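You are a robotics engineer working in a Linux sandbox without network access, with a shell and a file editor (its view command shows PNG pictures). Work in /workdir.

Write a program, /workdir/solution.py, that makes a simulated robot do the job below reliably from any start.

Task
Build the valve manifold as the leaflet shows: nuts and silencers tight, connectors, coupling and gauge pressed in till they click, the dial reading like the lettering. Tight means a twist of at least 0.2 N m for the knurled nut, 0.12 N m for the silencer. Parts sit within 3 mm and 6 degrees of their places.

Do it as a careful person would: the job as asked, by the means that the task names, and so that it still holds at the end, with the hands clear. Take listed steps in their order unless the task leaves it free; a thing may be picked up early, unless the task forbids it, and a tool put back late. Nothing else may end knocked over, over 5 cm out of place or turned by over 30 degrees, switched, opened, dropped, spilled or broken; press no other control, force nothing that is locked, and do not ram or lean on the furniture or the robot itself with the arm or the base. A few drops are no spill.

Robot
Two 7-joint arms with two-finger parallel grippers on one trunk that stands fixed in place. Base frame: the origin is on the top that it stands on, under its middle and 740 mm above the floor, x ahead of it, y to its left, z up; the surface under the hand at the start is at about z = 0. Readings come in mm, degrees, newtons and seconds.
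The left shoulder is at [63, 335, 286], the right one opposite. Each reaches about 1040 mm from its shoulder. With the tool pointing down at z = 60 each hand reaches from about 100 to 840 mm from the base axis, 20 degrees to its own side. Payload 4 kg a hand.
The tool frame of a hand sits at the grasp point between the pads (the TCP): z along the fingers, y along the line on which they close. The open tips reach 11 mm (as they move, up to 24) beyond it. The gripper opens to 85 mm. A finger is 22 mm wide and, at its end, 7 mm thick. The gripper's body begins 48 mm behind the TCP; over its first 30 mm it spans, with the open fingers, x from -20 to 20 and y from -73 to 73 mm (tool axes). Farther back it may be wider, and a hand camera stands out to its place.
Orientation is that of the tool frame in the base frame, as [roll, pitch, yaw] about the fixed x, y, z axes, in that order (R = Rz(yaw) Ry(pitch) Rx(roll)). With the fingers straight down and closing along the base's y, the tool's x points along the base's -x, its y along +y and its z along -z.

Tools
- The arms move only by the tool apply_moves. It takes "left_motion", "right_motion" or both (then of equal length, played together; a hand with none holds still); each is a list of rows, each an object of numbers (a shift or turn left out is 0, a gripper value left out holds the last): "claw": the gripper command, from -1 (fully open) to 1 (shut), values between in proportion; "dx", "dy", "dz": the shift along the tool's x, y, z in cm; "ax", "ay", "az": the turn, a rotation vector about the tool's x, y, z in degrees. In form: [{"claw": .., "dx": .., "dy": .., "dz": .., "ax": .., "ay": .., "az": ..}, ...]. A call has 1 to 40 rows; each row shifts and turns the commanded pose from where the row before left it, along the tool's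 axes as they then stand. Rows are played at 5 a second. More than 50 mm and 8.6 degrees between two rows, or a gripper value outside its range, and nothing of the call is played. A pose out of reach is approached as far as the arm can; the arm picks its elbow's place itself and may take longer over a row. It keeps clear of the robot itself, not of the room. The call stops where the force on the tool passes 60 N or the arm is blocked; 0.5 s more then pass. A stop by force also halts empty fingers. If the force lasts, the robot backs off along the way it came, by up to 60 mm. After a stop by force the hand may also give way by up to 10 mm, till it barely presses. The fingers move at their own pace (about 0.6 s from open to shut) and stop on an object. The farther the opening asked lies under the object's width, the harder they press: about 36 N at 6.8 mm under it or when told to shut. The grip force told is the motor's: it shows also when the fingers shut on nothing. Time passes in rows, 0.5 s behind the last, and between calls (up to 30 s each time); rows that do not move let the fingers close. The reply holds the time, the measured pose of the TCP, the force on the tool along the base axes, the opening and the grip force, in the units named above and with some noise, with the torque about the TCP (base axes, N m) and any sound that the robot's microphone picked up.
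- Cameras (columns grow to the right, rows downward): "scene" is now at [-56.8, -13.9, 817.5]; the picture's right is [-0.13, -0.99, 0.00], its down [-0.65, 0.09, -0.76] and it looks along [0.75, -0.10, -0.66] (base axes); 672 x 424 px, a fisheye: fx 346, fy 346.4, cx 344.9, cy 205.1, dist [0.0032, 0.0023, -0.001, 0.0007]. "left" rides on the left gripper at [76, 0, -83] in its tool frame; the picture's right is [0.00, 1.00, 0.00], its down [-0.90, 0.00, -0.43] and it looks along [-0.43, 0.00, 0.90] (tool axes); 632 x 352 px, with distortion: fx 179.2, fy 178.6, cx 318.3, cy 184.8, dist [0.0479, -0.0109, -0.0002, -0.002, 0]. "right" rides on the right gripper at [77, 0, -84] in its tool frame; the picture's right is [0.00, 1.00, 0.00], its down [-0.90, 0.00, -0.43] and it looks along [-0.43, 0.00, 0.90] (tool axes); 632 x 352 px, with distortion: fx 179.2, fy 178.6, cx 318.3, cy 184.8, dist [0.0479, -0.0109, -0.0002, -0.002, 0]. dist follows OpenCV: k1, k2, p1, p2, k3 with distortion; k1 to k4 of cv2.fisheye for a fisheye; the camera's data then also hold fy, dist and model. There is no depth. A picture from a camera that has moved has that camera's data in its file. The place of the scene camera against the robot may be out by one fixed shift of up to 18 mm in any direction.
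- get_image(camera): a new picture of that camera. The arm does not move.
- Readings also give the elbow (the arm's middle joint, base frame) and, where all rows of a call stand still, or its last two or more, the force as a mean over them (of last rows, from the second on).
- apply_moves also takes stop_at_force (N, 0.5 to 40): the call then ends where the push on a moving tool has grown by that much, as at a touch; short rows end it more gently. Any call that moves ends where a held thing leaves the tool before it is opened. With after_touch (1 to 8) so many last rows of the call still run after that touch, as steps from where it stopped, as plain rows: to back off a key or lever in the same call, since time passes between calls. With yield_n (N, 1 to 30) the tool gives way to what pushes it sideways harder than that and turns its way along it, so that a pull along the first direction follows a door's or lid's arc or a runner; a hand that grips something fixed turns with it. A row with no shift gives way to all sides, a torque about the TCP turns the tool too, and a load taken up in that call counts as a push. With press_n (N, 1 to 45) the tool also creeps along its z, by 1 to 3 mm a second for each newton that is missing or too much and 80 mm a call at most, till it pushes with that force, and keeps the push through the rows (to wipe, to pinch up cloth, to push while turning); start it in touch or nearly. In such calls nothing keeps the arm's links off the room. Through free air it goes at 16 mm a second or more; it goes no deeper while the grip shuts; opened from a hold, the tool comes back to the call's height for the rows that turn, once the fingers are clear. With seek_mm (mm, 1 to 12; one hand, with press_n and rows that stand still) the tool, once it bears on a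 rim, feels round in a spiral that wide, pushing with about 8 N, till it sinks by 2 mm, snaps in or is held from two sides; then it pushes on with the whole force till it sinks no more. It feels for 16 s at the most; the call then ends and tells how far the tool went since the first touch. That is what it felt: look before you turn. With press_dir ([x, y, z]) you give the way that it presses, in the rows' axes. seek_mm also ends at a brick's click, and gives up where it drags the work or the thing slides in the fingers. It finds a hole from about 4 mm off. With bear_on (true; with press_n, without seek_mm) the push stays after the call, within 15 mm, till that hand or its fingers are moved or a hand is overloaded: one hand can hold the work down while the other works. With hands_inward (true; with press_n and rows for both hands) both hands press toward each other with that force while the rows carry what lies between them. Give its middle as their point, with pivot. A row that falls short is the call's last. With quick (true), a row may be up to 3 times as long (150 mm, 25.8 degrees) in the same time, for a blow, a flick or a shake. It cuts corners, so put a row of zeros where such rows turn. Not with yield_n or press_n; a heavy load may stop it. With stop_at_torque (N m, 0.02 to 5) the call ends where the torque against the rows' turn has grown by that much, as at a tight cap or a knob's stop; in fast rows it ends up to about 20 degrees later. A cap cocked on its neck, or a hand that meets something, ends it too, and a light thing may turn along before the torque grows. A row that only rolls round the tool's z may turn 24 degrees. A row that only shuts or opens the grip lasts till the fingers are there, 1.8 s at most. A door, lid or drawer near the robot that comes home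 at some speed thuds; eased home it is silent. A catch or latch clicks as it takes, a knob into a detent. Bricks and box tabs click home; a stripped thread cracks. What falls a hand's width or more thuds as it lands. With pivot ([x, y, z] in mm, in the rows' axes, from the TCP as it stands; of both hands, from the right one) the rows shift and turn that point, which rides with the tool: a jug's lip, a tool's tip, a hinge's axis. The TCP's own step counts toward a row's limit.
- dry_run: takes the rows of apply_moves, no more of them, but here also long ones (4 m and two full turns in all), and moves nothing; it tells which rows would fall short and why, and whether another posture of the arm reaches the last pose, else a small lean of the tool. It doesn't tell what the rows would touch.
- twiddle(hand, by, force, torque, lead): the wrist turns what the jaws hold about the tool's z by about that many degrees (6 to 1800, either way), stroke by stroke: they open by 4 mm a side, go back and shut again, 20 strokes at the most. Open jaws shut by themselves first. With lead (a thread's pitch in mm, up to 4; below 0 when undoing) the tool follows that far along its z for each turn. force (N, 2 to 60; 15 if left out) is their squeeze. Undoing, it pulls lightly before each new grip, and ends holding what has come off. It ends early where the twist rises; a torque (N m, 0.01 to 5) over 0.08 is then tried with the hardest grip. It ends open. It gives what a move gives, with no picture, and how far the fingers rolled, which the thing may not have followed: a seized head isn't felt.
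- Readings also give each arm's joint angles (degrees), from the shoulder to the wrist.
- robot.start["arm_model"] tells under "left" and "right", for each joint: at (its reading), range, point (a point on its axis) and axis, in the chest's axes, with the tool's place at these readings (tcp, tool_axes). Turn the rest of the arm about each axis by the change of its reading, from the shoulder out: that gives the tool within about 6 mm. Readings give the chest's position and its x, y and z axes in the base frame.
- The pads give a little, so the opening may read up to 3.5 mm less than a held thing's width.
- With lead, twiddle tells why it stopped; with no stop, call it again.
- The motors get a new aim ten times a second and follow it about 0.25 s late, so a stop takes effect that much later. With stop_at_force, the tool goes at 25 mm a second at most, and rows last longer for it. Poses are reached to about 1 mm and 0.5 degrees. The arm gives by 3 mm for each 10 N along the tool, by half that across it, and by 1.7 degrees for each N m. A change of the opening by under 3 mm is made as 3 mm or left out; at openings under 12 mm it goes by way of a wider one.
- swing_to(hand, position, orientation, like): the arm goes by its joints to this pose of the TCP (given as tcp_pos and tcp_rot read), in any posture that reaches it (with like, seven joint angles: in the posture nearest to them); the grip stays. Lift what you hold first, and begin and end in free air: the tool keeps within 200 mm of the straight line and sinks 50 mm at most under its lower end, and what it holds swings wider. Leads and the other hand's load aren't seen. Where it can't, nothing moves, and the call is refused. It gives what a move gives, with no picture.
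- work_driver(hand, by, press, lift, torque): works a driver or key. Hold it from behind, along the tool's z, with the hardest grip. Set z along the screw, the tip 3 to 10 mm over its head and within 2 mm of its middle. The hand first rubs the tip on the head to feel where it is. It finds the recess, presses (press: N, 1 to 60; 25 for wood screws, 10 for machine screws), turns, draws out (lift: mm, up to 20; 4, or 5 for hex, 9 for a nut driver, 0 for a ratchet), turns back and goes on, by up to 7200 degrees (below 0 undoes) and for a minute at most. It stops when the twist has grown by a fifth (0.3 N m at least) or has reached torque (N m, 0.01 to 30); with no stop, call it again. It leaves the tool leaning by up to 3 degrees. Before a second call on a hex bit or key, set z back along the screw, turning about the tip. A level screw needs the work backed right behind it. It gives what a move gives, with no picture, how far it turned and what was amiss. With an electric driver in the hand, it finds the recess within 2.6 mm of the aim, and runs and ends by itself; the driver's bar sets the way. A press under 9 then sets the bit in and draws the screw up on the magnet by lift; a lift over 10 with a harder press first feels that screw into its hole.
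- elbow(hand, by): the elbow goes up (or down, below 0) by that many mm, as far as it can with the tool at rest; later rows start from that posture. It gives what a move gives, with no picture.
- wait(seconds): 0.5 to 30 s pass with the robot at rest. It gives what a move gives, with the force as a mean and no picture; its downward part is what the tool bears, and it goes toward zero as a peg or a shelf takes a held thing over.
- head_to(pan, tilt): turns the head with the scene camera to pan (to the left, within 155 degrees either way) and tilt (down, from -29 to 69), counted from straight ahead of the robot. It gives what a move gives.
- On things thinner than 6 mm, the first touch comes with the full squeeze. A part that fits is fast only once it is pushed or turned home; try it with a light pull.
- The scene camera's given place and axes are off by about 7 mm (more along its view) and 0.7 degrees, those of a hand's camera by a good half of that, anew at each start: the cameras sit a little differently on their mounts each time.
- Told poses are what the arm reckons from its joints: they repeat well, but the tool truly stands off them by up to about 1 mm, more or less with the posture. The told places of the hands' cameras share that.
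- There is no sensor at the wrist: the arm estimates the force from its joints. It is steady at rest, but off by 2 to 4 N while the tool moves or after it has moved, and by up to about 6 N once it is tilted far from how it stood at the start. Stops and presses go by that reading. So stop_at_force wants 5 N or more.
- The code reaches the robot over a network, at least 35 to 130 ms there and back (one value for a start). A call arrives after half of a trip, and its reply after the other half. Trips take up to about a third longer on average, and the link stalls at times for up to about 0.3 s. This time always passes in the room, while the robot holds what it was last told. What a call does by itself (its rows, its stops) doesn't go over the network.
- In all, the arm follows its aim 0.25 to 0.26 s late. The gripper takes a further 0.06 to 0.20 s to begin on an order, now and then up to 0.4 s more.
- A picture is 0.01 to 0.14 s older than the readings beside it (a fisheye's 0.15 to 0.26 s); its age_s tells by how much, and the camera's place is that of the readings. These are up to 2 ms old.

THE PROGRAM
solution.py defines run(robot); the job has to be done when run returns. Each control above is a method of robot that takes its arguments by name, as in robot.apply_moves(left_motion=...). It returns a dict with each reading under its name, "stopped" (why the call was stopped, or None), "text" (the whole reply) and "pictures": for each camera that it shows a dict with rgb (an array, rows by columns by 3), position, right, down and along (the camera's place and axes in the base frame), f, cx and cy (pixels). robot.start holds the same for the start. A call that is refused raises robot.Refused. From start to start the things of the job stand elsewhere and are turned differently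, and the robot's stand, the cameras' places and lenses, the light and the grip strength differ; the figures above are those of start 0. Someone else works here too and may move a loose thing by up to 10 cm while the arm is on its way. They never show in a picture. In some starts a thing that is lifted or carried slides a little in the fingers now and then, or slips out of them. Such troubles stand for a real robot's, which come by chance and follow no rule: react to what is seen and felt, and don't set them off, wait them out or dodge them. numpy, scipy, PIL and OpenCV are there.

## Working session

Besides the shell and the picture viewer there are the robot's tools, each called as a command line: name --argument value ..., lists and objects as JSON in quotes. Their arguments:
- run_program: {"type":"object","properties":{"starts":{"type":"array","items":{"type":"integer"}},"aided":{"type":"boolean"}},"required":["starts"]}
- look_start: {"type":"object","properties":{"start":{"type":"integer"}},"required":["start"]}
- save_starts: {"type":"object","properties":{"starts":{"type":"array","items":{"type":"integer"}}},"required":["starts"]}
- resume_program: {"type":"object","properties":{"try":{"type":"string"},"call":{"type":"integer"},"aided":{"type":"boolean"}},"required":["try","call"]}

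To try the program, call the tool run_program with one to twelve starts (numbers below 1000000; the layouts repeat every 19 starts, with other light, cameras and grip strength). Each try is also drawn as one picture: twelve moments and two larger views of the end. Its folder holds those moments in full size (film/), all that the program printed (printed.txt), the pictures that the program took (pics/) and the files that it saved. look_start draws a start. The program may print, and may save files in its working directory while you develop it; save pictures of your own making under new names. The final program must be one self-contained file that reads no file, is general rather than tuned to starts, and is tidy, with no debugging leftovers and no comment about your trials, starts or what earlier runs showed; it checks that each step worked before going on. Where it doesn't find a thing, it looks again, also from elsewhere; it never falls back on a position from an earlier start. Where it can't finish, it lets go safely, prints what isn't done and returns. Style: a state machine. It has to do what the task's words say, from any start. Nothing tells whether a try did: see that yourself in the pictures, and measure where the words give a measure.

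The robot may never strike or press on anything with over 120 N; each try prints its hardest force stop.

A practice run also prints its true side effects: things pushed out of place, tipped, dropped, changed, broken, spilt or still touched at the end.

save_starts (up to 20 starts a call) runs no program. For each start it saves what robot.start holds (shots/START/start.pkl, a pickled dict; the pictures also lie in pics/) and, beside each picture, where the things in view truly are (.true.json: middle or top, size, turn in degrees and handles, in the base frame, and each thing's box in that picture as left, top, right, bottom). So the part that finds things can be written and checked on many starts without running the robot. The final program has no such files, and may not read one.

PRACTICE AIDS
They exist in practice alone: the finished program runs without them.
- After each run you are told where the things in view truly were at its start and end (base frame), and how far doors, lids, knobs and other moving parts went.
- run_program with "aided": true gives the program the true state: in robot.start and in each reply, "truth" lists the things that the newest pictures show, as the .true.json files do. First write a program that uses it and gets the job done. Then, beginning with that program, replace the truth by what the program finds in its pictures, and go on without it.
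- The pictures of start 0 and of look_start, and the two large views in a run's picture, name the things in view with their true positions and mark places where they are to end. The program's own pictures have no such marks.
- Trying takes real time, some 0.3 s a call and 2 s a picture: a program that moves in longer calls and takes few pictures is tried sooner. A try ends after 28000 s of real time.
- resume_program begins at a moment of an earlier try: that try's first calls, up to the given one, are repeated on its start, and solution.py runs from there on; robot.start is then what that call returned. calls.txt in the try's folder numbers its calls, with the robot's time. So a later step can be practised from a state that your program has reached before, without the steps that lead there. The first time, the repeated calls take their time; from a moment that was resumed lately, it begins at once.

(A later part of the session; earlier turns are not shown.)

View /workdir/tmp/m.png

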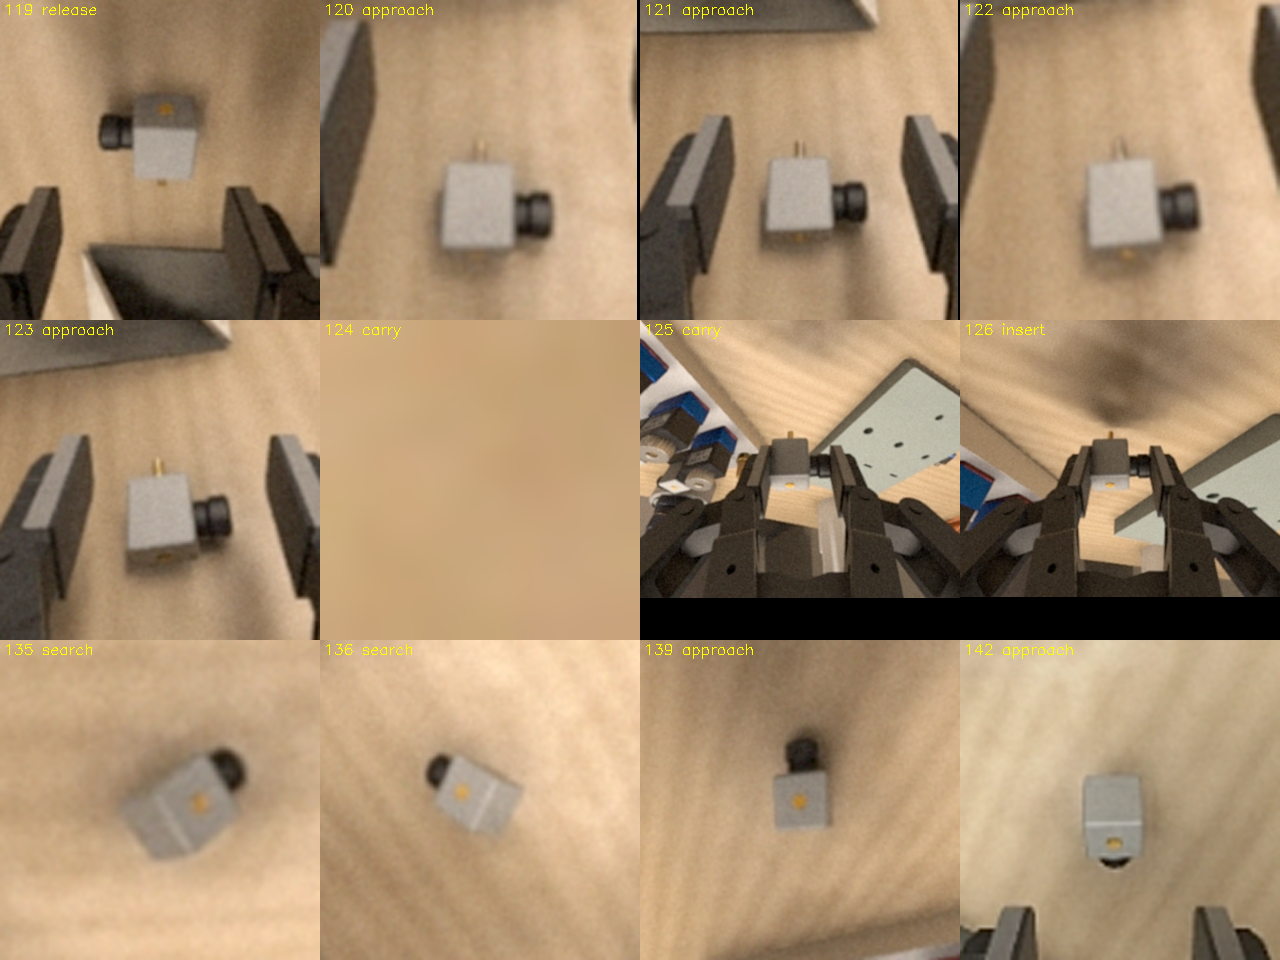

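```bash
cd /workdir && cat src/g_sight.py src/g_kinds.py src/b_models.py
```

```text
# ---------------------------------------------------------------------------
# Recognising a part
# ---------------------------------------------------------------------------

CUBE = np.array(list(itertools.product((-1., 1.), repeat=3)))
# The gauge's needle and the ticks of its scale, as angle and radius; each point comes with two blank ones beside it.
DIAL_INK = [(225, r) for r in np.arange(-1, 9, .5)] + [(225 - 13.5 * k, 15.5) for k in range(21)]
DIAL_PRINT = np.array([carry(turn(2, a), [(r, side, DIAL) for side in (0, -1.8, 1.8)]) for a, r in DIAL_INK])


def on_level(mm, degrees):
    """The expected error of a pose that can only shift and turn on its level."""
    return mm, mm, .05, .02, .02, degrees


def anyhow(mm, degrees):
    return mm, mm, mm, degrees, degrees, degrees


class Sighting:
    """A pose of a part, with how well the colours (about -3 to 3) and the edges (0 to 1) bear it out."""

    def __init__(self, T, colour, match, merit):
        self.pose, self.colour, self.match, self.merit = T, colour, match, merit
        self.score = colour + 5 * match
        self.is_sure = colour > -.6 and match > .35 and self.score > 2.6


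class Spot:
    """The pictures that show a place among known bodies, for judging which part lies there and how."""

    def __init__(self, kind, point, views, bodies):
        self.kind, self.point, self.bodies, self.obstacles = kind, point, bodies, Obstacles(bodies)
        probes = point + 9 * CUBE + (0, 0, 4)
        views = [view for view in views if view.within(view.project(point[None]), 8)[0]
                 and hidden(view.eye, probes, bodies + view.hands()).mean() < .7]
        self.views = sorted(views, key=lambda view: np.linalg.norm(view.eye - point))[:4]
        around = point + (kind.shape.radius + 36) * CUBE
        self.backdrops = [Backdrop(view, bodies, around, telling=kind.telling) for view in self.views]
        scales = [view.focal[0] / np.linalg.norm(view.eye - point) for view in self.views]
        self.size = max(kind.shape.skin[2].sum() / 4 * np.square(scales).sum(), 1.)

    def merit(self, T):
        """Evidence of the colours, less a penalty if the part would float or sink into something."""
        touch = self.obstacles.clearance(as_balls(carry(T, self.kind.shape.points)), 10.)
        return support(self.backdrops, self.kind.shape, T)[0] / self.size - .15 * max(abs(touch) - 1.5, 0.)

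    def judge(self, T, sigma, reaches=(4, 3, 2.5, 2, 1.5, 1.5)):
        fit, = refine([Fit(self.kind.shape, T, sigma)], self.views, self.bodies, reaches)
        total, count = support(self.backdrops, self.kind.shape, fit.pose)
        match = fit.match * min(fit.seen / 25, 1.)
        return Sighting(fit.pose, total / max(count, self.size / 4), match, self.merit(fit.pose) + match)

    def identify(self):
        """The likeliest pose: at rest on the table or a fixture, or leaning."""
        shape, guesses = self.kind.shape, []
        for level in {0., self.obstacles.level(self.point)}:
            for poses in self.kind.ways_to_lie(12, level):
                poses = [moved(T, (*self.point[:2], 0)) for T in poses]
                guesses += best_poses(self.backdrops, shape, poses, 16, 2)[:3]
        guesses.sort(key=lambda T: -self.merit(T))
        found = sorted((self.judge(T, on_level(3, 8)) for T in guesses[:8]), key=lambda sighting: -sighting.merit)
        if found[0].merit > .3:
            other = [s for s in found if angle_between(s.pose[2, :3], found[0].pose[2, :3]) > 20][:1]
            found += [self.judge(climb(self.merit, s.pose, shape.middle, ((2.5, 10), (1.2, 5))), anyhow(2, 6))
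                      for s in found[:1] + other if s.merit > found[0].merit - .6]
        return max(found, key=lambda sighting: sighting.merit + .25 * self.kind.rests_at(sighting.pose))


def pins_lead(view, shape, poses, bodies):
    """By how much more a shape's pins stand out from what is around them in the first of two poses than in the second."""
    pixels = np.concatenate([view.project(carry(T, shape.corners)) for T in poses])
    low, high = (pixels.min(0) - 6).astype(int), (pixels.max(0) + 7).astype(int)
    if not view.within(np.array([low, high]), 0).all():
        return 0.
    y, x = np.mgrid[low[1]:high[1], low[0]:high[0]]
    rays, masks = view.rays(np.c_[x.ravel(), y.ravel()]), []
    for T in poses:
        t, index = shape.entry(carry(inverse(T), view.eye), rays @ T[:3, :3])
        mask = np.isfinite(t) & np.array([solid.radius < 5.5 for solid in shape.solids])[index]
        mask[mask] = ~hidden(view.eye, view.eye + rays[mask] * t[mask, None], bodies)
        masks.append(np.uint8(mask.reshape(x.shape)))
    scale = view.focal[0] / np.linalg.norm(view.eye - carry(poses[0], shape.middle))
    apart = cv2.distanceTransform(1 - (masks[0] | masks[1]), cv2.DIST_L2, 3)
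    around = np.argwhere((apart > 1.2 + .5 * scale) & (apart < 3.5 + 1.5 * scale))
    colours, lead = shades(view)[y, x] * (1, 1.5, .35), 0.
    for sign, own, rival in ((1, *masks), (-1, *masks[::-1])):
        for pixel in np.argwhere(own > cv2.dilate(rival, np.ones((3, 3)))):
            near = around[np.argsort(np.linalg.norm(around - pixel, axis=1))[:40]]
            contrast = np.percentile(np.linalg.norm(colours[tuple(near.T)] - colours[tuple(pixel)], axis=1), 15)
            lead += sign * np.clip(contrast / .09 - 1, -1, 1.5)
    return lead / scale ** 2 * min(scale, 1.5)


def dial_turn(views, poses):
    """How far a gauge is turned from the pose that it has in each view, by needle and scale; None if they aren't seen."""
    turns, centres = np.arange(-180, 180), np.mgrid[-1.5:1.6:.5, -1.5:1.6:.5, :1].reshape(3, -1).T
    points = np.array([carry(turn(2, a), DIAL_PRINT) for a in turns]) + centres[:, None, None, None]
    profile = np.zeros(len(turns))
    for view, T in zip(views, poses):
        if unit(view.eye - carry(T, (0, 0, DIAL))) @ T[:3, 2] > .3:
            tones = sample(view.tones[..., 1:].mean(-1), view.project(carry(T, points)))
            profile += np.clip(tones[..., 1:].min(-1) - tones[..., 0], -.3, 1.2).mean(-1).max(0)
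    return float(turns[profile.argmax()]) if profile.max() > .4 else None


# ---------------------------------------------------------------------------
# The kinds of parts: how they lie, how they are held, where they belong
# ---------------------------------------------------------------------------

SIDES = [sign * axis for axis in np.eye(3) for sign in (1, -1)]
RIGHT, LEFT, BACK, FRONT, TOP, BOTTOM = SIDES
ROLLS = [turn(2, a) for a in range(0, 360, 15)]


def tipped(degrees):
    """The direction that is up in a round part whose axis leans by this angle."""
    return turn(0, -degrees)[:3, 2]


class Grip:
    """The pads close along an axis of the part, on faces that overlap within a box."""

    def __init__(self, axis, x, y, z, cost=0.):
        self.axis, self.cost = axis, cost
        self.low, self.high = vec(x, y, z).T
        self.width = (self.high - self.low)[axis]


class Place:
    """Where a part can stand on a fixture (or, with no base, on the table); a stud or hole guides it over the depth."""

    def __init__(self, base, local, depth=0.):
        self.base, self.local, self.depth = base, local, depth


class Thread:
    """A part touches its thread at a height over its seat; it is tightened with the torque."""

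    def __init__(self, height, lead, torque):
        self.height, self.lead, self.torque = height, lead, torque


class Kind:
    """rests are the directions that are up when the part lies still.

    twins are turns that leave it the same; decoy is one that leaves it the same but for its pins.
    """

    def __init__(self, name, shape, grips, rests, pockets, seats, twins=(HERE,), thread=None, clicks=False, decoy=None):
        self.name, self.shape, self.grips, self.rests, self.decoy = name, shape, grips, rests, decoy
        self.pockets, self.seats, self.twins, self.thread, self.clicks = pockets, seats, twins, thread, clicks
        self.is_round = len(twins) >= len(ROLLS)

    def telling(self):
        """The colours of the small features, which tell one way of lying from another."""
        _, _, areas, colours = self.shape.skin
        return [c for c in ('brass', 'blue') if 0 < areas[colours == c].sum() < .15 * areas.sum()]

    def lying(self, up, yaw=0., level=0.):
        """The pose in which the part touches a level with this direction up and its middle over the origin."""
        T = turn(2, yaw) @ pose(R=aligning(up, UP))
        x, y, _ = carry(T, self.shape.middle)
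        return moved(T, (-x, -y, level - carry(T, self.shape.corners)[:, 2].min()))

    def rests_at(self, T):
        if self.is_round:
            return any(abs(tilt(T) - angle_between(up, UP)) < 1 for up in self.rests)
        return any(angle_between(T[2, :3], up) < 1 for up in self.rests)

    def ways_to_lie(self, step, level=0.):
        """Poses for every rest, and for ways to lean, at yaws this step apart."""
        others = [tipped(a) for a in (0, 25, 50, 130, 155, 180)] if self.is_round else SIDES
        ups = self.rests + [up for up in others if all(angle_between(up, rest) > 5 for rest in self.rests)]
        return [[self.lying(up, yaw, level) for yaw in range(0, 360, 360 if self.is_round and abs(up[2]) > .99 else step)]
                for up in ups]


def places(base, xs, y, z, depth=0.):
    return [Place(base, shift(x, y, z), depth) for x in xs]


def on_studs(z):
    return places(PLATE, STUDS, 22, z, STUD_TOP - z)


def either_way_up(twins, height):
    return twins + [shift(z=height) @ FLIPPED @ twin for twin in twins]


SILENCERS = Kind('silencer', SILENCER,
                 [Grip(0, (-11.4, 11.4), (-1, 1), (0, 10.7)), Grip(2, (-4, 4), (-4, 4), (-8, 35.6), 30)],
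                 [tipped(102)], places(FITTING_TRAY, COLUMNS[:2], 33.5, TRAY_TOP, 8),
                 places(PLATE, (-110.7, 110.7), 30, PLATE_TOP, 8), ROLLS, Thread(6, 1.4, .2))
SEALS = Kind('seal plate', SEAL,
             [Grip(0, (-16, 16), (-18, 18), (0, 4)), Grip(1, (-13, 13), (-21, 21), (0, 4))],
             [TOP, BOTTOM], places(VALVE_TRAY, COLUMNS, -98.7, 29), on_studs(PLATE_TOP), either_way_up([HERE], 4))
BODIES = Kind('valve body', BODY,
              [Grip(0, (-16, 16), (-21, 21), (0, 22)), Grip(1, (-4, 4), (-31, 21), (7, 15), 20),
               Grip(2, (-16, 16), (-21, 9), (0, 22))],
              [TOP, RIGHT, LEFT, FRONT], places(VALVE_TRAY, COLUMNS, -18.5, TRAY_TOP), on_studs(32),
              decoy=shift(z=22) @ FLIPPED)
COILS = Kind('coil', COIL,
             [Grip(0, (-15, 15), (-16, 18), (0, 31.6)), Grip(1, (-13, 13), (-50, 20), (0, 12), 20),
              Grip(2, (-15, 15), (-18, 20), (0, 31.6))],
             [TOP, RIGHT, LEFT, FRONT], places(VALVE_TRAY, COLUMNS, 89.4, TRAY_TOP), on_studs(54))
NUTS = Kind('knurled nut', NUT, [Grip(0, (-12.5, 12.5), (-1, 1), (0, 13)), Grip(2, (-9, 9), (-9, 9), (0, 13))],
            [TOP, tipped(90)], places(FITTING_TRAY, COLUMNS, -103.3, TRAY_TOP), on_studs(85.6),
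            either_way_up(ROLLS, 13), Thread(6.3, 1., .3))
CONNECTORS = Kind('connector', CONNECTOR,
                  [Grip(0, (-12, 12), (-11, 11), (1, 25)), Grip(1, (-5, 5), (-25.6, 12), (9, 19), 10),
                   Grip(2, (-7, 7), (-2, 2), (-9, 27), 40)],
                  [RIGHT, LEFT, FRONT], places(FITTING_TRAY, COLUMNS, -30.3, TRAY_TOP, 9),
                  places(PLATE, STUDS, -14, 66, 9), clicks=True, decoy=shift(z=26) @ FLIPPED)
GAUGES = Kind('gauge', GAUGE, [Grip(0, (-20, 20), (-1, 1), (7, 24)), Grip(2, (-3, 3), (-3, 3), (-14, 25.5), 30)],
              [tipped(90), BOTTOM], places(FITTING_TRAY, [0], 97.5, TRAY_TOP, 14),
              places(PLATE, [-105], -30, PLATE_TOP, 14), ROLLS, clicks=True)
COUPLINGS = Kind('coupling', COUPLING,
                 [Grip(0, (-9.4, 9.4), (-1, 1), (0, 20)), Grip(2, (-4, 4), (-4, 4), (-13, 24), 30)],
                 [tipped(90), BOTTOM], places(FITTING_TRAY, COLUMNS[2:], 33.5, TRAY_TOP, 13),
                 places(PLATE, [105], -30, PLATE_TOP, 13), ROLLS, clicks=True)
KINDS = (SILENCERS, SEALS, BODIES, COILS, NUTS, CONNECTORS, GAUGES, COUPLINGS)


# ---------------------------------------------------------------------------
# The things of the job. Every frame has z up and its front toward -y.
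# ---------------------------------------------------------------------------

PLATE_TOP, TRAY_TOP, STUD_TOP, DIAL = 28., 22., 96.5, 25.5
STUDS = (-58., 0., 58.)
COLUMNS = (-60.8, 0., 60.8)
FORWARD = turn(0, 90)
FLIPPED = turn(0, 180)


def hole(x, y, z, diameter, colour='black'):
    return disc(shift(x, y, z), diameter, colour)


def rod(low, high, radius, colour, frame=None, sides=20):
    return turned([(low, radius), (high, radius)], colour, frame, sides)


PLATE = Shape([block((-130, 130), (-55, 55), (0, PLATE_TOP), 'metal', corner=1)]
              + [rod(PLATE_TOP, 86, 4.7, 'brass', shift(x, 22), 12) for x in STUDS]
              + [rod(86, STUD_TOP, 3.9, 'brass', shift(x, 22), 12) for x in STUDS]
              + [rod(PLATE_TOP, 39.5, 2.2, 'metal', shift(x, 35), 8) for x in STUDS],
              [hole(x, 30, PLATE_TOP, 14) for x in (-110.7, 110.7)] + [hole(x, 9, PLATE_TOP, 4.8) for x in STUDS]
              + [hole(-105, -30, PLATE_TOP, 9.8), hole(105, -30, PLATE_TOP, 11.7)], spacing=3.5)
VALVE_TRAY = Shape([block((-90, 90), (-130, 130), (0, TRAY_TOP), 'tray', corner=1)], spacing=6)
FITTING_TRAY = Shape(VALVE_TRAY.solids,
                     [hole(x, 33.5, TRAY_TOP, d) for x, d in zip(COLUMNS, (12.8, 12.8, 11.2))]
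                     + [hole(0, 97.5, TRAY_TOP, 9)] + [slot(shift(x, -30.3, TRAY_TOP), 17, 4.8) for x in COLUMNS],
                     spacing=6)

SEAL = Shape([block((-16, 16), (-21, 21), (0, 4), 'red', corner=3)],
             [disc(side @ shift(0, y, 2), d, 'none') for side in (shift(z=2), shift(z=2) @ FLIPPED)
              for y, d in ((0, 11.2), (-13, 6), (13, 6))], spacing=2)
BODY = Shape([block((-16, 16), (-21, 21), (0, 22), 'blue', corner=1),
              rod(22, 28.5, 2, 'metal', shift(0, 13), 8), rod(21, 31, 5, 'brass', shift(z=11.3) @ FORWARD, 12)],
             [hole(0, 0, 22, 12.4), disc(FLIPPED, 12)], spacing=2)
COIL = Shape([block((-15, 15), (-18, 20), (0, 31.6), 'black', corner=3),
              block((-15, 15), (-50, -18), (0, 12), 'black', corner=1)],
             [hole(0, 0, 31.6, 10.6), hole(-6, -36, 12, 5), hole(6, -36, 12, 5)], spacing=2)
NUT = Shape([rod(0, 13, 12.8, 'metal')], [hole(0, 0, 13, 9.7), disc(FLIPPED, 9.6)], spacing=2)
CONNECTOR = Shape([block((-12, 12), (-12, 12), (0, 26), 'grey', corner=1.5, bevel=.8),
                   rod(12, 16, 5.5, 'black', shift(z=14) @ FORWARD, 12),
                   rod(16, 25.6, 7.4, 'black', shift(z=14) @ FORWARD, 12),
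                   rod(26, 27, 3, 'brass', sides=12)]
                  + [rod(-9, 0, 2, 'brass', shift(x), 8) for x in (-6, 6)], spacing=2)
SILENCER = Shape([rod(0, 10.7, 11.3, 'brass'), turned([(10.7, 9.8), (35.6, 5.5)], 'bronze'), rod(-8, 0, 5, 'brass')],
                 spacing=2)
COUPLING = Shape([rod(0, 20, 9, 'black'), rod(20, 24, 8.4, 'blue'), rod(-13, 0, 4.6, 'metal', sides=12)],
                 [hole(0, 0, 24, 8)], spacing=2)
GAUGE = Shape([turned([(6.5, 19.3), (24, 20), (DIAL, 19.3)], 'black', sides=28), rod(0, 6.5, 7, 'brass', sides=12),
               rod(-14, 0, 4, 'brass', sides=12)], [hole(0, 0, DIAL, 36, 'white')], spacing=2)

LEANING = shift(z=4) @ turn(0, 60)
LEAFLET = Shape([block((-210, 210), (0, 300), (-3, 0), 'paper', frame=LEANING),
                 block((-210, 210), (5, 190), (0, 3), 'paper')], spacing=20)
WORK = (PLATE, VALVE_TRAY, FITTING_TRAY)
WALL = Shape([block((-1500, 1500), (0, 200), (0, 1500), 'wall')], spacing=500)
```

```bash
cd /workdir && cat src/f_search.py; cat tmp/m3.py
```

```text
# ---------------------------------------------------------------------------
# Finding shapes by their colours
# ---------------------------------------------------------------------------

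# Means and spreads of warmth, greenness and brightness (logarithms), counted from those of the table's wood.
PALETTE = {'wood': [((0, 0, -.1), (.07, .025, .33))],
           'tray': [((-.41, 0, -.35), (.08, .022, .35))],
           'metal': [((-.39, -.045, .1), (.09, .025, .4))],
           'white': [((-.37, -.04, .2), (.09, .025, .4)), ((0, -.02, -.45), (.15, .025, .3))],
           'grey': [((-.4, -.04, -.3), (.08, .03, .5))],
           'black': [((-.39, -.045, -1.45), (.12, .045, .48))],
           'blue': [((-1.15, -.1, -.5), (.18, .08, .45)), ((-1.22, .22, -.75), (.12, .16, .55))],
           'red': [((.66, -.29, -.3), (.2, .07, .45))],
           'brass': [((.38, .12, -.5), (.22, .055, .5)), ((-.12, .02, .28), (.17, .04, .2))],
           'bronze': [((.47, .1, -.6), (.17, .045, .42))],
           'paper': [((-.32, -.03, .15), (.08, .025, .3))]}
ANYTHING = -1.
MOTLEY = ('paper', 'robot', 'hand', 'wall')


def shades(view):
    """Warmth, greenness and brightness of every pixel against the table in the same picture."""
    if 'shades' not in view.cache:
        L = np.log(cv2.GaussianBlur(view.rgb.astype(np.float32), (0, 0), .6) + 6)
        F = np.stack([L[..., 0] - L[..., 2], L[..., 1] - (L[..., 0] + L[..., 2]) / 2, L.mean(2)], -1)
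        y, x = np.mgrid[:view.rows:6, :view.columns:6].reshape(2, -1)
        ground, some = view.on_level(np.c_[x, y], 0), F[y, x]
        likely = (ground[:, 0] > 0) & (np.hypot(*ground[:, :2].T) < 850) & (some[:, 1] > -.08) & (some[:, 2] > 3.8)
        some = some[likely] if likely.sum() > 100 else some
        F -= np.median(some[np.abs(some[:, 0] - np.percentile(some[:, 0], 85, method='lower')) < .1], axis=0)
        F[..., 0] = np.clip(F[..., 0], -1.25, .9)
        view.cache['shades'] = F
    return view.cache['shades']


def likelihood(features, colour):
    return np.max([-np.log(spread.prod() * 40) - 3.5 * np.log1p((((features - mean) / spread) ** 2).sum(-1) / 4)
                   for mean, spread in np.array(PALETTE[colour], np.float32)], axis=0)


def ball_entry(origin, rays, centres, radii):
    along = rays @ (centres - origin).T
    inside = radii ** 2 - ((centres - origin) ** 2).sum(1) + along ** 2
    return np.where((inside > 0) & (along > 0), along - np.sqrt(np.abs(inside)), np.inf).min(1)


class Backdrop:
    """What a part of a picture would show of the known bodies alone, and how the picture differs from that."""

    def __init__(self, view, bodies, around=None, table='wood', telling=()):
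        self.view, self.telling, self.maps = view, telling, {}
        low, high = vec(0, 0), vec(view.columns, view.rows)
        if around is not None:
            pixels = view.project(around)
            low, high = np.clip(pixels.min(0) - 4, 0, high - 8), np.clip(pixels.max(0) + 4, 8, high)
        self.corner = low.astype(int)
        (x0, y0), (x1, y1) = self.corner, np.maximum(high, low + 8).astype(int)
        self.features = shades(view)[y0:y1, x0:x1]
        y, x = np.mgrid[y0:y1:2, x0:x1:2]
        rays = view.rays(np.c_[x.ravel(), y.ravel()] + .5)
        depth = np.where(rays[:, 2] < -.05, -view.eye[2] / np.minimum(rays[:, 2], -.05), 5000.)
        colours = np.full(len(rays), table, 'U8')
        for shape, T in list(bodies) + view.hands() + [(TRUNK, np.eye(4))]:
            t, index = shape.entry(carry(inverse(T), view.eye), rays @ T[:3, :3])
            nearer = (t > 0) & (t < depth)
            depth[nearer], colours[nearer] = t[nearer], np.array([s.colour for s in shape.solids])[index[nearer]]
        t = ball_entry(view.eye, rays, view.limbs[:, :3], view.limbs[:, 3])
        colours[t < depth], depth = 'robot', np.minimum(t, depth)

        def enlarged(values):
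            return cv2.resize(values.reshape(x.shape).astype(np.float32), None, fx=2, fy=2,
                              interpolation=cv2.INTER_NEAREST)[:y1 - y0, :x1 - x0]
        self.depth = cv2.erode(enlarged(depth), np.ones((3, 3)))
        self.expected = np.full(self.depth.shape, ANYTHING - 2, np.float32)
        for colour in np.unique(colours):
            there = cv2.dilate(enlarged(colours == colour), np.ones((3, 3))) > 0
            fit = likelihood(self.features, colour) if colour in PALETTE else ANYTHING
            self.expected = np.where(there, np.maximum(self.expected, fit), self.expected)
        self.telling_nothing = cv2.dilate(enlarged(np.isin(colours, MOTLEY)), np.ones((5, 5))) > 0
        self.maps['known'] = np.clip(self.expected - ANYTHING, -2, 0).astype(np.float32)

    def evidence(self, colour, points):
        """How much better the picture fits this colour at the points than it fits the known bodies."""
        if colour not in self.maps:
            fit = likelihood(self.features, colour) if colour in PALETTE else self.expected
            self.maps[colour] = np.clip(fit - self.expected, -3, 3).astype(np.float32)
            self.maps[colour] *= 3 if colour in self.telling else 1
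            self.maps[colour][self.telling_nothing] = np.minimum(self.maps[colour][self.telling_nothing], 0)
        local = carry(inverse(self.view.pose), points)
        pixels = self.view.lens(local)
        shown = self.view.within(pixels, 1) & (local[..., 2] > 10)
        shown &= np.linalg.norm(local, axis=-1) < sample(self.depth, pixels - self.corner) + 6
        return np.where(shown, sample(self.maps[colour], pixels - self.corner), np.float32(0))


def facing_skin(view, shape, T):
    """The shape's skin points that face the camera, with their sizes in pixels and their colours."""
    points, normals, areas, colours = shape.skin
    to_eye = carry(inverse(T), view.eye) - points
    distance = np.linalg.norm(to_eye, axis=1)
    sizes = areas * (to_eye * normals).sum(1) * view.focal[0] ** 2 / distance ** 3
    index = np.flatnonzero(sizes > 0)
    index = index[~hidden(view.eye, carry(T, points[index] + .7 * normals[index]), [(shape, T)])]
    return carry(T, points[index]), sizes[index], colours[index]


def support(backdrops, shape, T):
    """Evidence for the shape at this pose, summed over its pixels, and the number of these."""
    total = count = 0.
    for backdrop in backdrops:
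        points, sizes, colours = facing_skin(backdrop.view, shape, T)
        for colour in np.unique(colours):
            evidence = backdrop.evidence(colour, points[colours == colour])
            total += evidence @ sizes[colours == colour]
            count += (evidence != 0) @ sizes[colours == colour]
    return total, count


def climb(merit, T, centre, steps):
    """Shifts and turns a pose about a point of its shape for as long as its merit grows."""
    best = merit(T)
    for mm, degrees in steps:
        moves = [shift(*centre) @ nudged(HERE, sign * move) @ shift(*-centre)
                 for move in np.diag([mm] * 3 + [degrees] * 3) for sign in (1, -1)]
        for _ in range(3):
            before = best
            for move in moves:
                value = merit(T @ move)
                if value > best:
                    best, T = value, T @ move
            if best == before:
                break
    return T


def scan(backdrops, shape, poses, half, step):
    """Slides each pose over a level grid of this half width; gives the evidence and the shifts of the grid."""
    n = np.maximum(np.round(np.ones(2) * half / step), 1).astype(int)
    centre = poses[0][:3, 3] * (1, 1, 0)
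    margin = math.ceil(max(np.abs(carry(T, shape.corners) - centre)[:, :2].max() for T in poses) / step) + 1
    grid = step * np.stack(np.meshgrid(*(np.arange(-k - margin, k + margin + 1) for k in n), [0], indexing='ij'), -1)
    totals = np.zeros((len(poses), *(2 * n + 1)), np.float32)
    for backdrop in backdrops:
        layers = {}
        for total, T in zip(totals, poses):
            points, sizes, colours = facing_skin(backdrop.view, shape, T)
            cells = np.round((points - centre) / step).astype(int) + (margin, margin, 0)
            for (i, j, level), size, colour in zip(cells.tolist(), sizes.tolist(), colours.tolist()):
                if (colour, level) not in layers:
                    layers[colour, level] = backdrop.evidence(colour, centre + grid[:, :, 0] + (0, 0, level * step))
                total += size * layers[colour, level][i:i + total.shape[0], j:j + total.shape[1]]
    return totals.reshape(len(poses), -1), grid[margin:-margin, margin:-margin].reshape(-1, 3)


def best_poses(backdrops, shape, poses, half, step):
    """Each of the poses at its likeliest place within the half width, the likeliest first."""
    totals, shifts = scan(backdrops, shape, poses, half, step)
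    return [moved(poses[i], shifts[totals[i].argmax()]) for i in np.argsort(-totals.max(1))]


@functools.lru_cache(maxsize=None)
def surround(shape):
    """A ring of ground about a shape; where a part lies by itself, that shows nothing strange."""
    return Shape([block((-5, 5), (-5, 5), (-1, 0), 'known', frame=turn(2, a) @ shift(shape.radius + 10))
                  for a in range(0, 360, 20)], spacing=8)


def best_places(backdrops, shape, poses, half, step, count):
    """The likeliest poses at a number of places that lie apart."""
    totals, shifts = scan(backdrops, shape, poses, half, step)
    ring = shift(*carry(poses[0], shape.middle)[:2], carry(poses[0], shape.corners)[:, 2].min())
    evidence, found = totals.max(0) + scan(backdrops, surround(shape), [ring], half, step)[0][0], []
    while len(found) < count and evidence.max() > 0:
        k = evidence.argmax()
        found.append(moved(poses[totals[:, k].argmax()], shifts[k]))
        evidence[np.linalg.norm(shifts - shifts[k], axis=1) < 30] = 0
    return found
exec(open('/workdir/tmp/s.py').read())
D=pickle.load(open('/workdir/tmp/mirror.pkl','rb')); RUN={}; out=[]
for run,i,k,how,T,pk in D:
    if run not in RUN: RUN[run]=shots(run)
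    v=RUN[run][i]; p,sc=crew(v); part=p.bench.parts[pk] if pk is not None else Part(KINDS[k]); t=time.time()
    R=sc.right_way_up(part,T,v)
    if R is not T: out.append((run[-3:],i,k,round(part.faith)))
print(len(D),out)
```

View /workdir/runs/026_start100/film.png

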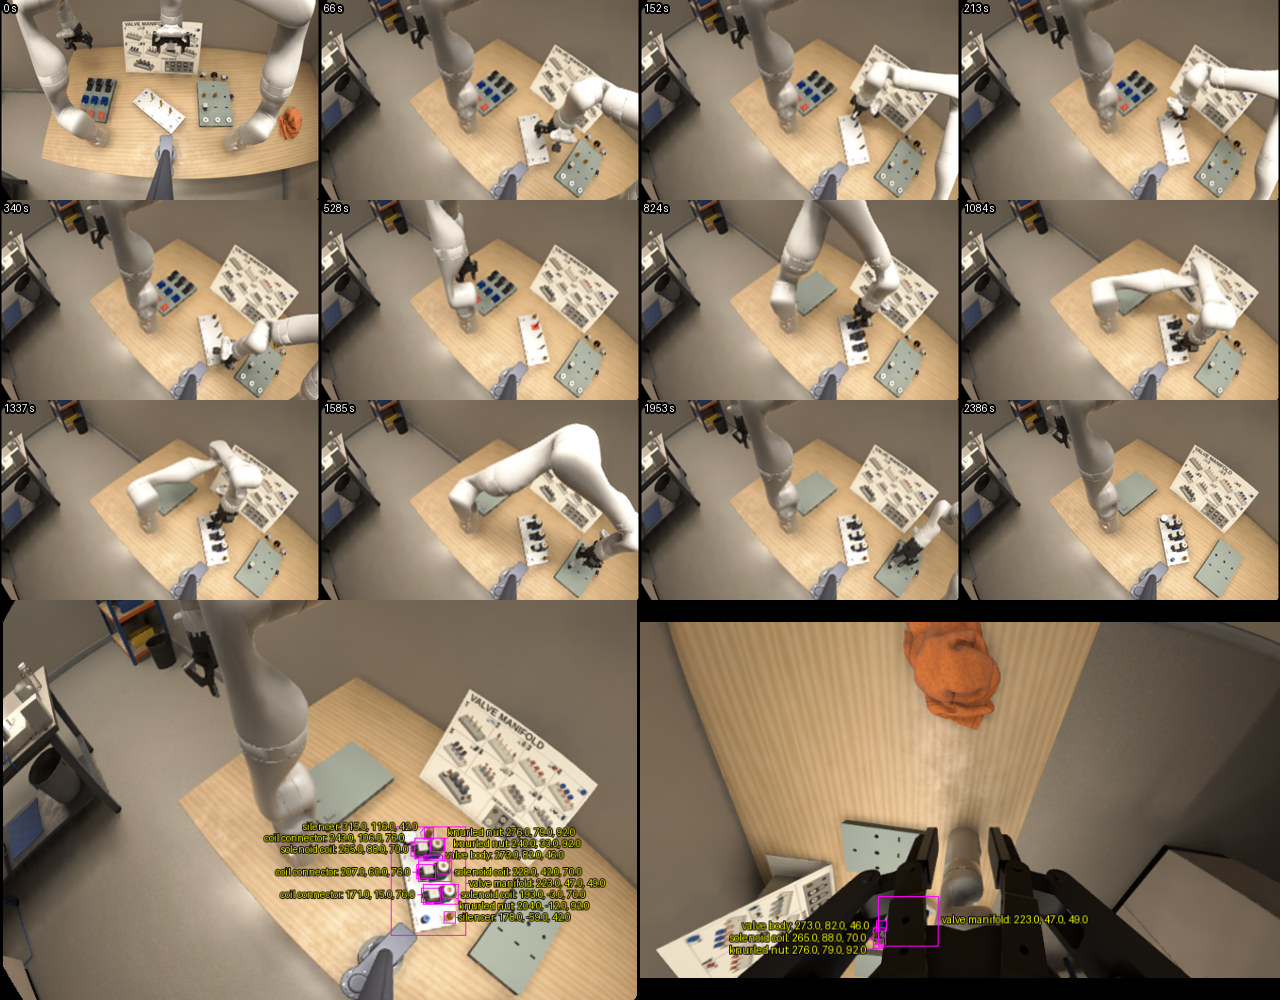

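```bash
cd /workdir && cat src/i_planner.py
```

```text
# ---------------------------------------------------------------------------
# Holds, and the choice of one that serves to take a part up and to put it down
# ---------------------------------------------------------------------------

OPENINGS = ((14, 0), (10, 6), (7, 14))
DEPTHS = (-7, -4, -1.5, .5, 2.5, 4.5, 6.5, 8.5, 10.5, 13, 16)
SIDESTEPS = (0, 3.5, -3.5, 7, -7, 10, -10)
ARM_CHANGE = 30.


class Hold:
    """The tool's pose in a part's frame; a straight hold has the tool's z down the part's axis."""

    def __init__(self, shape, tool, width, cost=0., is_straight=False):
        self.shape, self.tool, self.width, self.cost, self.is_straight = shape, tool, width, cost, is_straight
        self.lean = math.degrees(math.acos(min(max(-tool[2, 2], -1.), 1.)))

    def is_possible(self):
        return self.shape.distance(carry(self.tool, finger_points(round(self.width + 8)))).min() > 1

    def at(self, tool):
        """The same grip with the tool elsewhere on the part."""
        off_axis = math.hypot(*carry(tool, (0, 0, tip_reach(self.width) - 4))[:2])
        is_straight = self.is_straight and off_axis < 2.5 and abs(tool[2, 2]) > .99
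        return Hold(self.shape, tool, self.width, self.cost, is_straight)

    def load(self):
        """Balls, in the tool frame, that hold the fingers and the part."""
        part = [(*carry(inverse(self.tool), solid.middle), .8 * solid.radius) for solid in self.shape.solids]
        return np.r_[finger_balls(round(self.width)), part]


@functools.lru_cache(maxsize=None)
def holds_of(kind):
    holds = []
    for grip in kind.grips:
        axis, middle = np.eye(3)[grip.axis], (grip.low + grip.high) / 2
        face = np.array(list(itertools.product(np.linspace(-.47, .47, 11), repeat=3))) * (grip.high - grip.low)
        face = np.unique(face * (1 - axis), axis=0)
        angles = range(0, 360, 15)
        if kind.is_round:
            angles = [0] if grip.axis == 2 else [*range(0, 181, 15), 4]
        options = []
        for sign, angle in itertools.product((1, -1), angles):
            z = rotation(angle * axis) @ (RIGHT if grip.axis == 2 else BOTTOM)
            R = np.c_[np.cross(sign * axis, z), sign * axis, z]
            x, _, along = (face @ R).T
            for side, tip in itertools.product(SIDESTEPS, along.max() - vec(*DEPTHS)):
                covered = (np.abs(x - side) < PAD_HALF - 1.5) & (along < tip - .5) & (along > tip - PAD_LENGTH + 4)
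                if covered.any():
                    lever = np.linalg.norm(middle + face[covered].mean(0) - kind.shape.middle)
                    cost = grip.cost + .5 * abs(side) + .4 * lever + 25 * (angle == 4)
                    cost += 2 * max(along[covered].min() + 6 - tip, 0)
                    tool = pose(middle + R @ vec(side, 0, tip - tip_reach(grip.width)), R)
                    options.append((covered.mean(), tool, cost, grip.axis != 2 and angle < 5 and side == 0))
        most = max(share for share, *_ in options)
        holds += [Hold(kind.shape, tool, grip.width, cost + 30 * (1 - share / most), is_straight)
                  for share, tool, cost, is_straight in options if share > .25 * most]
    return holds


class Stance:
    """A hold at a pose of the part, with the ways for the empty and the loaded hand and the free roll of the tool."""

    def __init__(self, place, T, hold, opening, empty, loaded, arc):
        self.place, self.pose, self.hold, self.tool = place, T, hold, T @ hold.tool
        self.opening, self.empty, self.loaded, self.arc = opening, empty, loaded, arc


class Stances:
    """A table of costs for holds at options (place, pose, cost); guessed at first, and worked out on demand."""

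    def __init__(self, space, holds, options, turning=False):
        self.space, self.holds, self.options, self.turning, self.known = space, holds, options, turning, {}
        tools = np.array([T for _, T, _ in options]) @ np.array([hold.tool for hold in holds])[:, None]
        lean = np.degrees(np.arccos(np.clip(-tools[..., 2, 2], -1, 1)))
        slant = np.degrees(np.arcsin(np.minimum(np.abs(tools[..., 2, 1]), 1)))
        reach = np.linalg.norm(tools[..., :3, 3] - WRIST * tools[..., :3, 2] - SHOULDERS[space.arm], axis=-1)
        width, tip = np.array([[hold.width, tip_reach(hold.width)] for hold in holds]).T[..., None]
        lowest = (tools[..., 2, 3] + tip * tools[..., 2, 2] - PAD_HALF * np.abs(tools[..., 2, 0])
                  - (width / 2 + 7) * np.abs(tools[..., 2, 1]))
        lowest -= [space.level(T[:3, 3]) if place.depth else 0. for place, T, _ in options]
        costs = (.2 * lean + .5 * np.maximum(lean - 45, 0) + slant + .15 * np.maximum(np.abs(reach - 480) - 180, 0)
                 + [cost for _, _, cost in options])
        self.costs = np.where((lean < 69) & (slant < 31) & (reach > 251) & (reach < 727) & (lowest > 0), costs, np.inf)

    def settle(self, h):
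        """The cost and the stance for the cheapest option of a hold; None if it has just turned out impossible."""
        k = self.costs[h].argmin()
        if (h, k) not in self.known:
            cost, self.known[h, k] = self.examine(self.holds[h], *self.options[k][:2])
            self.costs[h, k] += cost
        return self.known[h, k] and (self.costs[h, k], self.known[h, k])

    def examine(self, hold, place, T):
        tool, space, impossible = T @ hold.tool, self.space, (np.inf, None)
        under = space.room(tool, hold.width, 0.) if joints_for(space.arm, tool) is not None else 0.
        joints = under > (1.8 if self.turning else .3) and hold.is_possible and space.postures([tool])
        if not joints:
            return impossible
        cost, opening = min((cost + 10 * (ROOM - room), hold.width + play) if room > .4 else (np.inf, 0)
                            for play, cost in OPENINGS if hold.width + play < FULL_OPENING
                            for room in [space.room(tool, hold.width + play)])
        if not opening or space.room(tool, opening, 0.) < .2:
            return impossible
        arc = space.free_arc(tool, hold.width + 8) if self.turning else (0, FULL_STROKE)
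        if arc[1] < 48:
            return impossible
        directions = along_pads(tool)
        fingers, part = carry(tool, finger_points(round(hold.width))), carry(T, hold.shape.points)
        empty = space.way(tool, carry(tool, finger_points(round(opening))), directions, 0.)
        if place.depth:
            loaded = empty and space.way(tool, fingers, [UP], place.depth, part[:, 2].min())
        else:
            loaded = empty and space.way(tool, np.r_[fingers, part], [UP] + directions, 0.)
        if not loaded or not space.reaches(empty.joints):
            return impossible
        cost += 3 * max(2.5 - under, 0) + .8 * (25 - space.arm_clearance(joints, limit=25.))
        cost += (FULL_STROKE - arc[1] + arc[0]) / 6 + 10 * sum(1 - way.direction[2] for way in (empty, loaded))
        return cost + .02 * travel(empty.joints, space.joints), Stance(place, T, hold, opening, empty, loaded, arc)


def cheapest(tables, limit=np.inf):
    """The cost of the best hold that serves in all the tables, and its stance in each; None if over the limit."""
    own = np.array([hold.cost for hold in tables[0].holds])
    best, patience, totals = None, 6000, own + sum(table.costs.min(1) for table in tables)
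    while patience and totals.min() < limit:
        h = totals.argmin()
        settled = list(itertools.takewhile(bool, (table.settle(h) for table in tables)))
        totals[h] = own[h] + sum(table.costs[h].min() for table in tables)
        if len(settled) == len(tables):
            costs, stances = zip(*settled)
            if own[h] + sum(costs) < limit:
                limit, patience = own[h] + sum(costs), min(patience, 30 if tables[-1].turning else 150)
                best = (limit, *stances)
        patience -= 1
    return best


class Move:
    """One arm takes a part up at one stance and puts it down at another; with no opening it drags the part."""

    def __init__(self, arm, cost, take, put):
        self.arm, self.cost, self.take, self.put = arm, cost, take, put


class Planner:
    """Plans the next move of a part toward one of the seats. A source is a place with the part's pose there."""

    def __init__(self, bench, spaces, kind, seats):
        self.bench, self.spaces, self.kind, self.seats = bench, spaces, kind, seats

    def best(self, stage, sources, limit=np.inf):
        """The best move of a stage with any arm; the first arm is preferred."""
        move = None
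        for extra, arm in zip((0., ARM_CHANGE), self.spaces):
            plan = stage(self, arm, sources, limit - extra)
            if plan:
                move = Move(arm, plan[0] + extra, *plan[1:])
                limit = move.cost
        return move

    def taking(self, arm, holds, sources, twins=None):
        twins = twins or self.kind.twins
        options = [(place, T @ twin, 10. * (twin[2, 2] < 0)) for place, T in sources for twin in twins]
        return Stances(self.spaces[arm], holds, options)

    def putting(self, arm, holds, places):
        """Stances at the places; a gauge on its seat has to read one way, and a guided part may fall a little."""
        options, kind = [], self.kind
        for place in places:
            rolls = ROLLS if kind.is_round and place not in GAUGES.seats else [HERE]
            drops = (0., 3.5) if place.depth and (place in kind.pockets or kind is SEALS) else [0.]
            options += [(place, moved(self.bench.pose(place), drop * UP) @ roll, 4 * drop)
                        for roll in rolls for drop in drops]
        turning = bool(kind.thread) and places[0] in kind.seats and holds[0].is_straight
        return Stances(self.spaces[arm], holds, options, turning)

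    def seating(self, arm, holds, sources, limit):
        twins = None
        if self.kind is GAUGES:
            holds = [hold for hold in holds if unit(carry(hold.tool, CAMERA) - DIAL * UP)[2] > .4]
            holds, twins = [hold.at(roll @ hold.tool) for hold in holds for roll in ROLLS], [HERE]
        return cheapest([self.taking(arm, holds, sources, twins), self.putting(arm, holds, self.seats)], limit)

    def to_seat(self, arm, sources, limit):
        fastened = self.kind.thread or self.kind.clicks
        return self.seating(arm, [h for h in holds_of(self.kind) if h.is_straight or not fastened], sources, limit)

    def to_seat_leaning(self, arm, sources, limit):
        most = 31 if self.kind.clicks else 61 if self.kind.thread else 0
        holds = [hold for hold in holds_of(self.kind) if not hold.is_straight and hold.lean < most]
        return self.seating(arm, holds, sources, limit) if holds else None

    def in_place(self, arm, sources, limit):
        """A new grip on a part that stands on its seat, for fastening it."""
        place, T = sources[0]
        holds = [hold for hold in holds_of(self.kind) if hold.is_straight or self.kind.clicks and hold.lean < 31]
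        if self.kind is GAUGES:
            holds = [hold.at(roll @ hold.tool) for hold in holds for roll in ROLLS]
        plan = cheapest([self.putting(arm, holds, [place])], limit)
        return plan and (*plan, plan[1])

    def to_pocket(self, arm, sources, limit):
        holds, pockets = holds_of(self.kind), [pocket for pocket in self.kind.pockets if self.is_clear(arm, pocket)]
        if not pockets or sources[0][0] in self.kind.pockets:
            return None
        return cheapest([self.taking(arm, holds, sources), self.putting(arm, holds, pockets)], limit)

    def to_rest(self, arm, sources, limit):
        """To a rest on the table from which the part goes on well."""
        holds, best = holds_of(self.kind), None
        taking = self.taking(arm, holds, sources)
        for up in self.kind.rests if np.isfinite(taking.costs).any() else []:
            rests = self.rests(arm, up)
            for _ in range(4):
                if not rests or not cheapest([taking, self.putting(arm, holds, rests)], limit):
                    break
                onward = [(rest, rest.local) for rest in rests]
                onward = self.best(Planner.to_seat, onward, limit) or self.best(Planner.to_pocket, onward, limit)
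                if not onward:
                    break
                plan = cheapest([taking, self.putting(arm, holds, [onward.take.place])], limit - onward.cost)
                if plan:
                    limit = plan[0] + onward.cost
                    best = (limit, *plan[1:])
                    break
                rests.remove(onward.take.place)
        return best

    def to_the_open(self, arm, sources, limit):
        holds, rests = holds_of(self.kind), [rest for up in self.kind.rests for rest in self.rests(arm, up)]
        rests = [rest for rest in rests if gap(rest.local, sources[0][1])[0] > 60]
        return rests and cheapest([self.taking(arm, holds, sources), self.putting(arm, holds, rests)], limit)

    def by_dragging(self, arm, sources, limit):
        """Shut fingers bear on a part that can't be gripped, and draw it away from what it lies against."""
        (place, T), space, shape = sources[0], self.spaces[arm], self.kind.shape
        skin, points = carry(T, shape.skin[0]), carry(T, shape.points) + ROOM * UP
        top, least = skin[skin[:, 2] > skin[:, 2].max() - 1.5].mean(0), space.clearance(as_balls(points), 1.) - 1
        options = []
        for by in (carry(turn(2, a), (45, 0, 0)) for a in range(0, 360, 20)):
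            if all(space.clearance(as_balls(points + share * by), least) >= least for share in (.1, .2, .4, .7, 1)):
                cost = 3 * (40 - space.clearance(as_balls(points + by), 40., -100.))
                options += [(cost + abs(pitch), by, down(yaw, pitch))
                            for yaw in range(0, 360, 30) for pitch in (0, -15, -30, -45, 15, 30)]
        for cost, by, tool in sorted(options, key=lambda option: option[0]) if not place.depth else []:
            tips = carry(tool, finger_points(0))
            tool = moved(tool, top - tips[tips[:, 2] < tips[:, 2].min() + .5].mean(0))
            if cost < limit and all(space.room(moved(tool, share * by), 0, 0.) > .8 for share in (0, .3, .6, 1)):
                hold, ends = Hold(shape, inverse(T) @ tool, 0.), (tool, moved(tool, by))
                ways = [space.way(end, carry(end, finger_points(0)), along_pads(end), 0.) for end in ends]
                if all(ways) and space.postures(ends):
                    return (cost, *(Stance(place, end @ inverse(hold.tool), hold, 0., way, way, None)
                                    for end, way in zip(ends, ways)))
        return None

    def place_for(self, arm, hold, in_pocket):
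        """A stance for a part that is held already: at a seat if that can be, else at a pocket or on the table."""
        unturned = Hold(hold.shape, hold.tool, hold.width)
        choices = [(hold, self.seats), (unturned, self.seats * (hold.lean < 35 or not self.kind.clicks)),
                   (hold, [pocket for pocket in self.kind.pockets if in_pocket and self.is_clear(arm, pocket)]),
                   (hold, [rest for up in self.kind.rests for rest in self.rests(arm, up)])]
        for held, places in choices[not hold.is_straight:]:
            plan = places and cheapest([self.putting(arm, [held], places)])
            if plan:
                return plan[1]
        return None

    def is_clear(self, arm, place):
        """Whether nothing lies in the way of a part at this place."""
        points = carry(self.bench.pose(place), self.kind.shape.points) + (place.depth + 4) * UP
        return self.bench.is_free(place) and self.spaces[arm].clearance(as_balls(points), 2.) >= 2

    def rests(self, arm, up):
        return [Place(None, moved(self.kind.lying(up, yaw), spot))
                for spot in self.open_spots(arm) for yaw in range(0, 360, 30)]

    def open_spots(self, arm):
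        """Points of the table between the fixtures and the robot that have much room around them."""
        corners = [carry(self.bench.places[f], f.corners) for f in (*WORK, LEAFLET)]
        hull = cv2.convexHull(np.concatenate(corners + [TRUNK.corners])[:, :2].astype(np.float32))
        spots, chosen = [], []
        for x, y in itertools.product(range(120, 800, 20), range(-700, 700, 20)):
            reach = math.hypot(x - SHOULDERS[arm][0], y - SHOULDERS[arm][1])
            if 220 < reach < 640 and cv2.pointPolygonTest(hull, (x, y), True) > 40:
                room = self.spaces[arm].clearance(vec((x, y, 10, 0)), 110., -200.)
                away = np.linalg.norm(self.bench.pose(self.kind.pockets[0])[:2, 3] - (x, y))
                spots.append((room - .05 * abs(reach - 420) - .04 * away, room, vec(x, y, 0)))
        for _, room, spot in sorted(spots, key=lambda spot: -spot[0]):
            if room > 45 and all(np.linalg.norm(spot - other) > 100 for other in chosen):
                chosen.append(spot)
        return chosen[:2]


STAGES = (Planner.to_seat, Planner.to_pocket, Planner.to_seat_leaning, Planner.to_rest, Planner.to_the_open,
          Planner.by_dragging)
```

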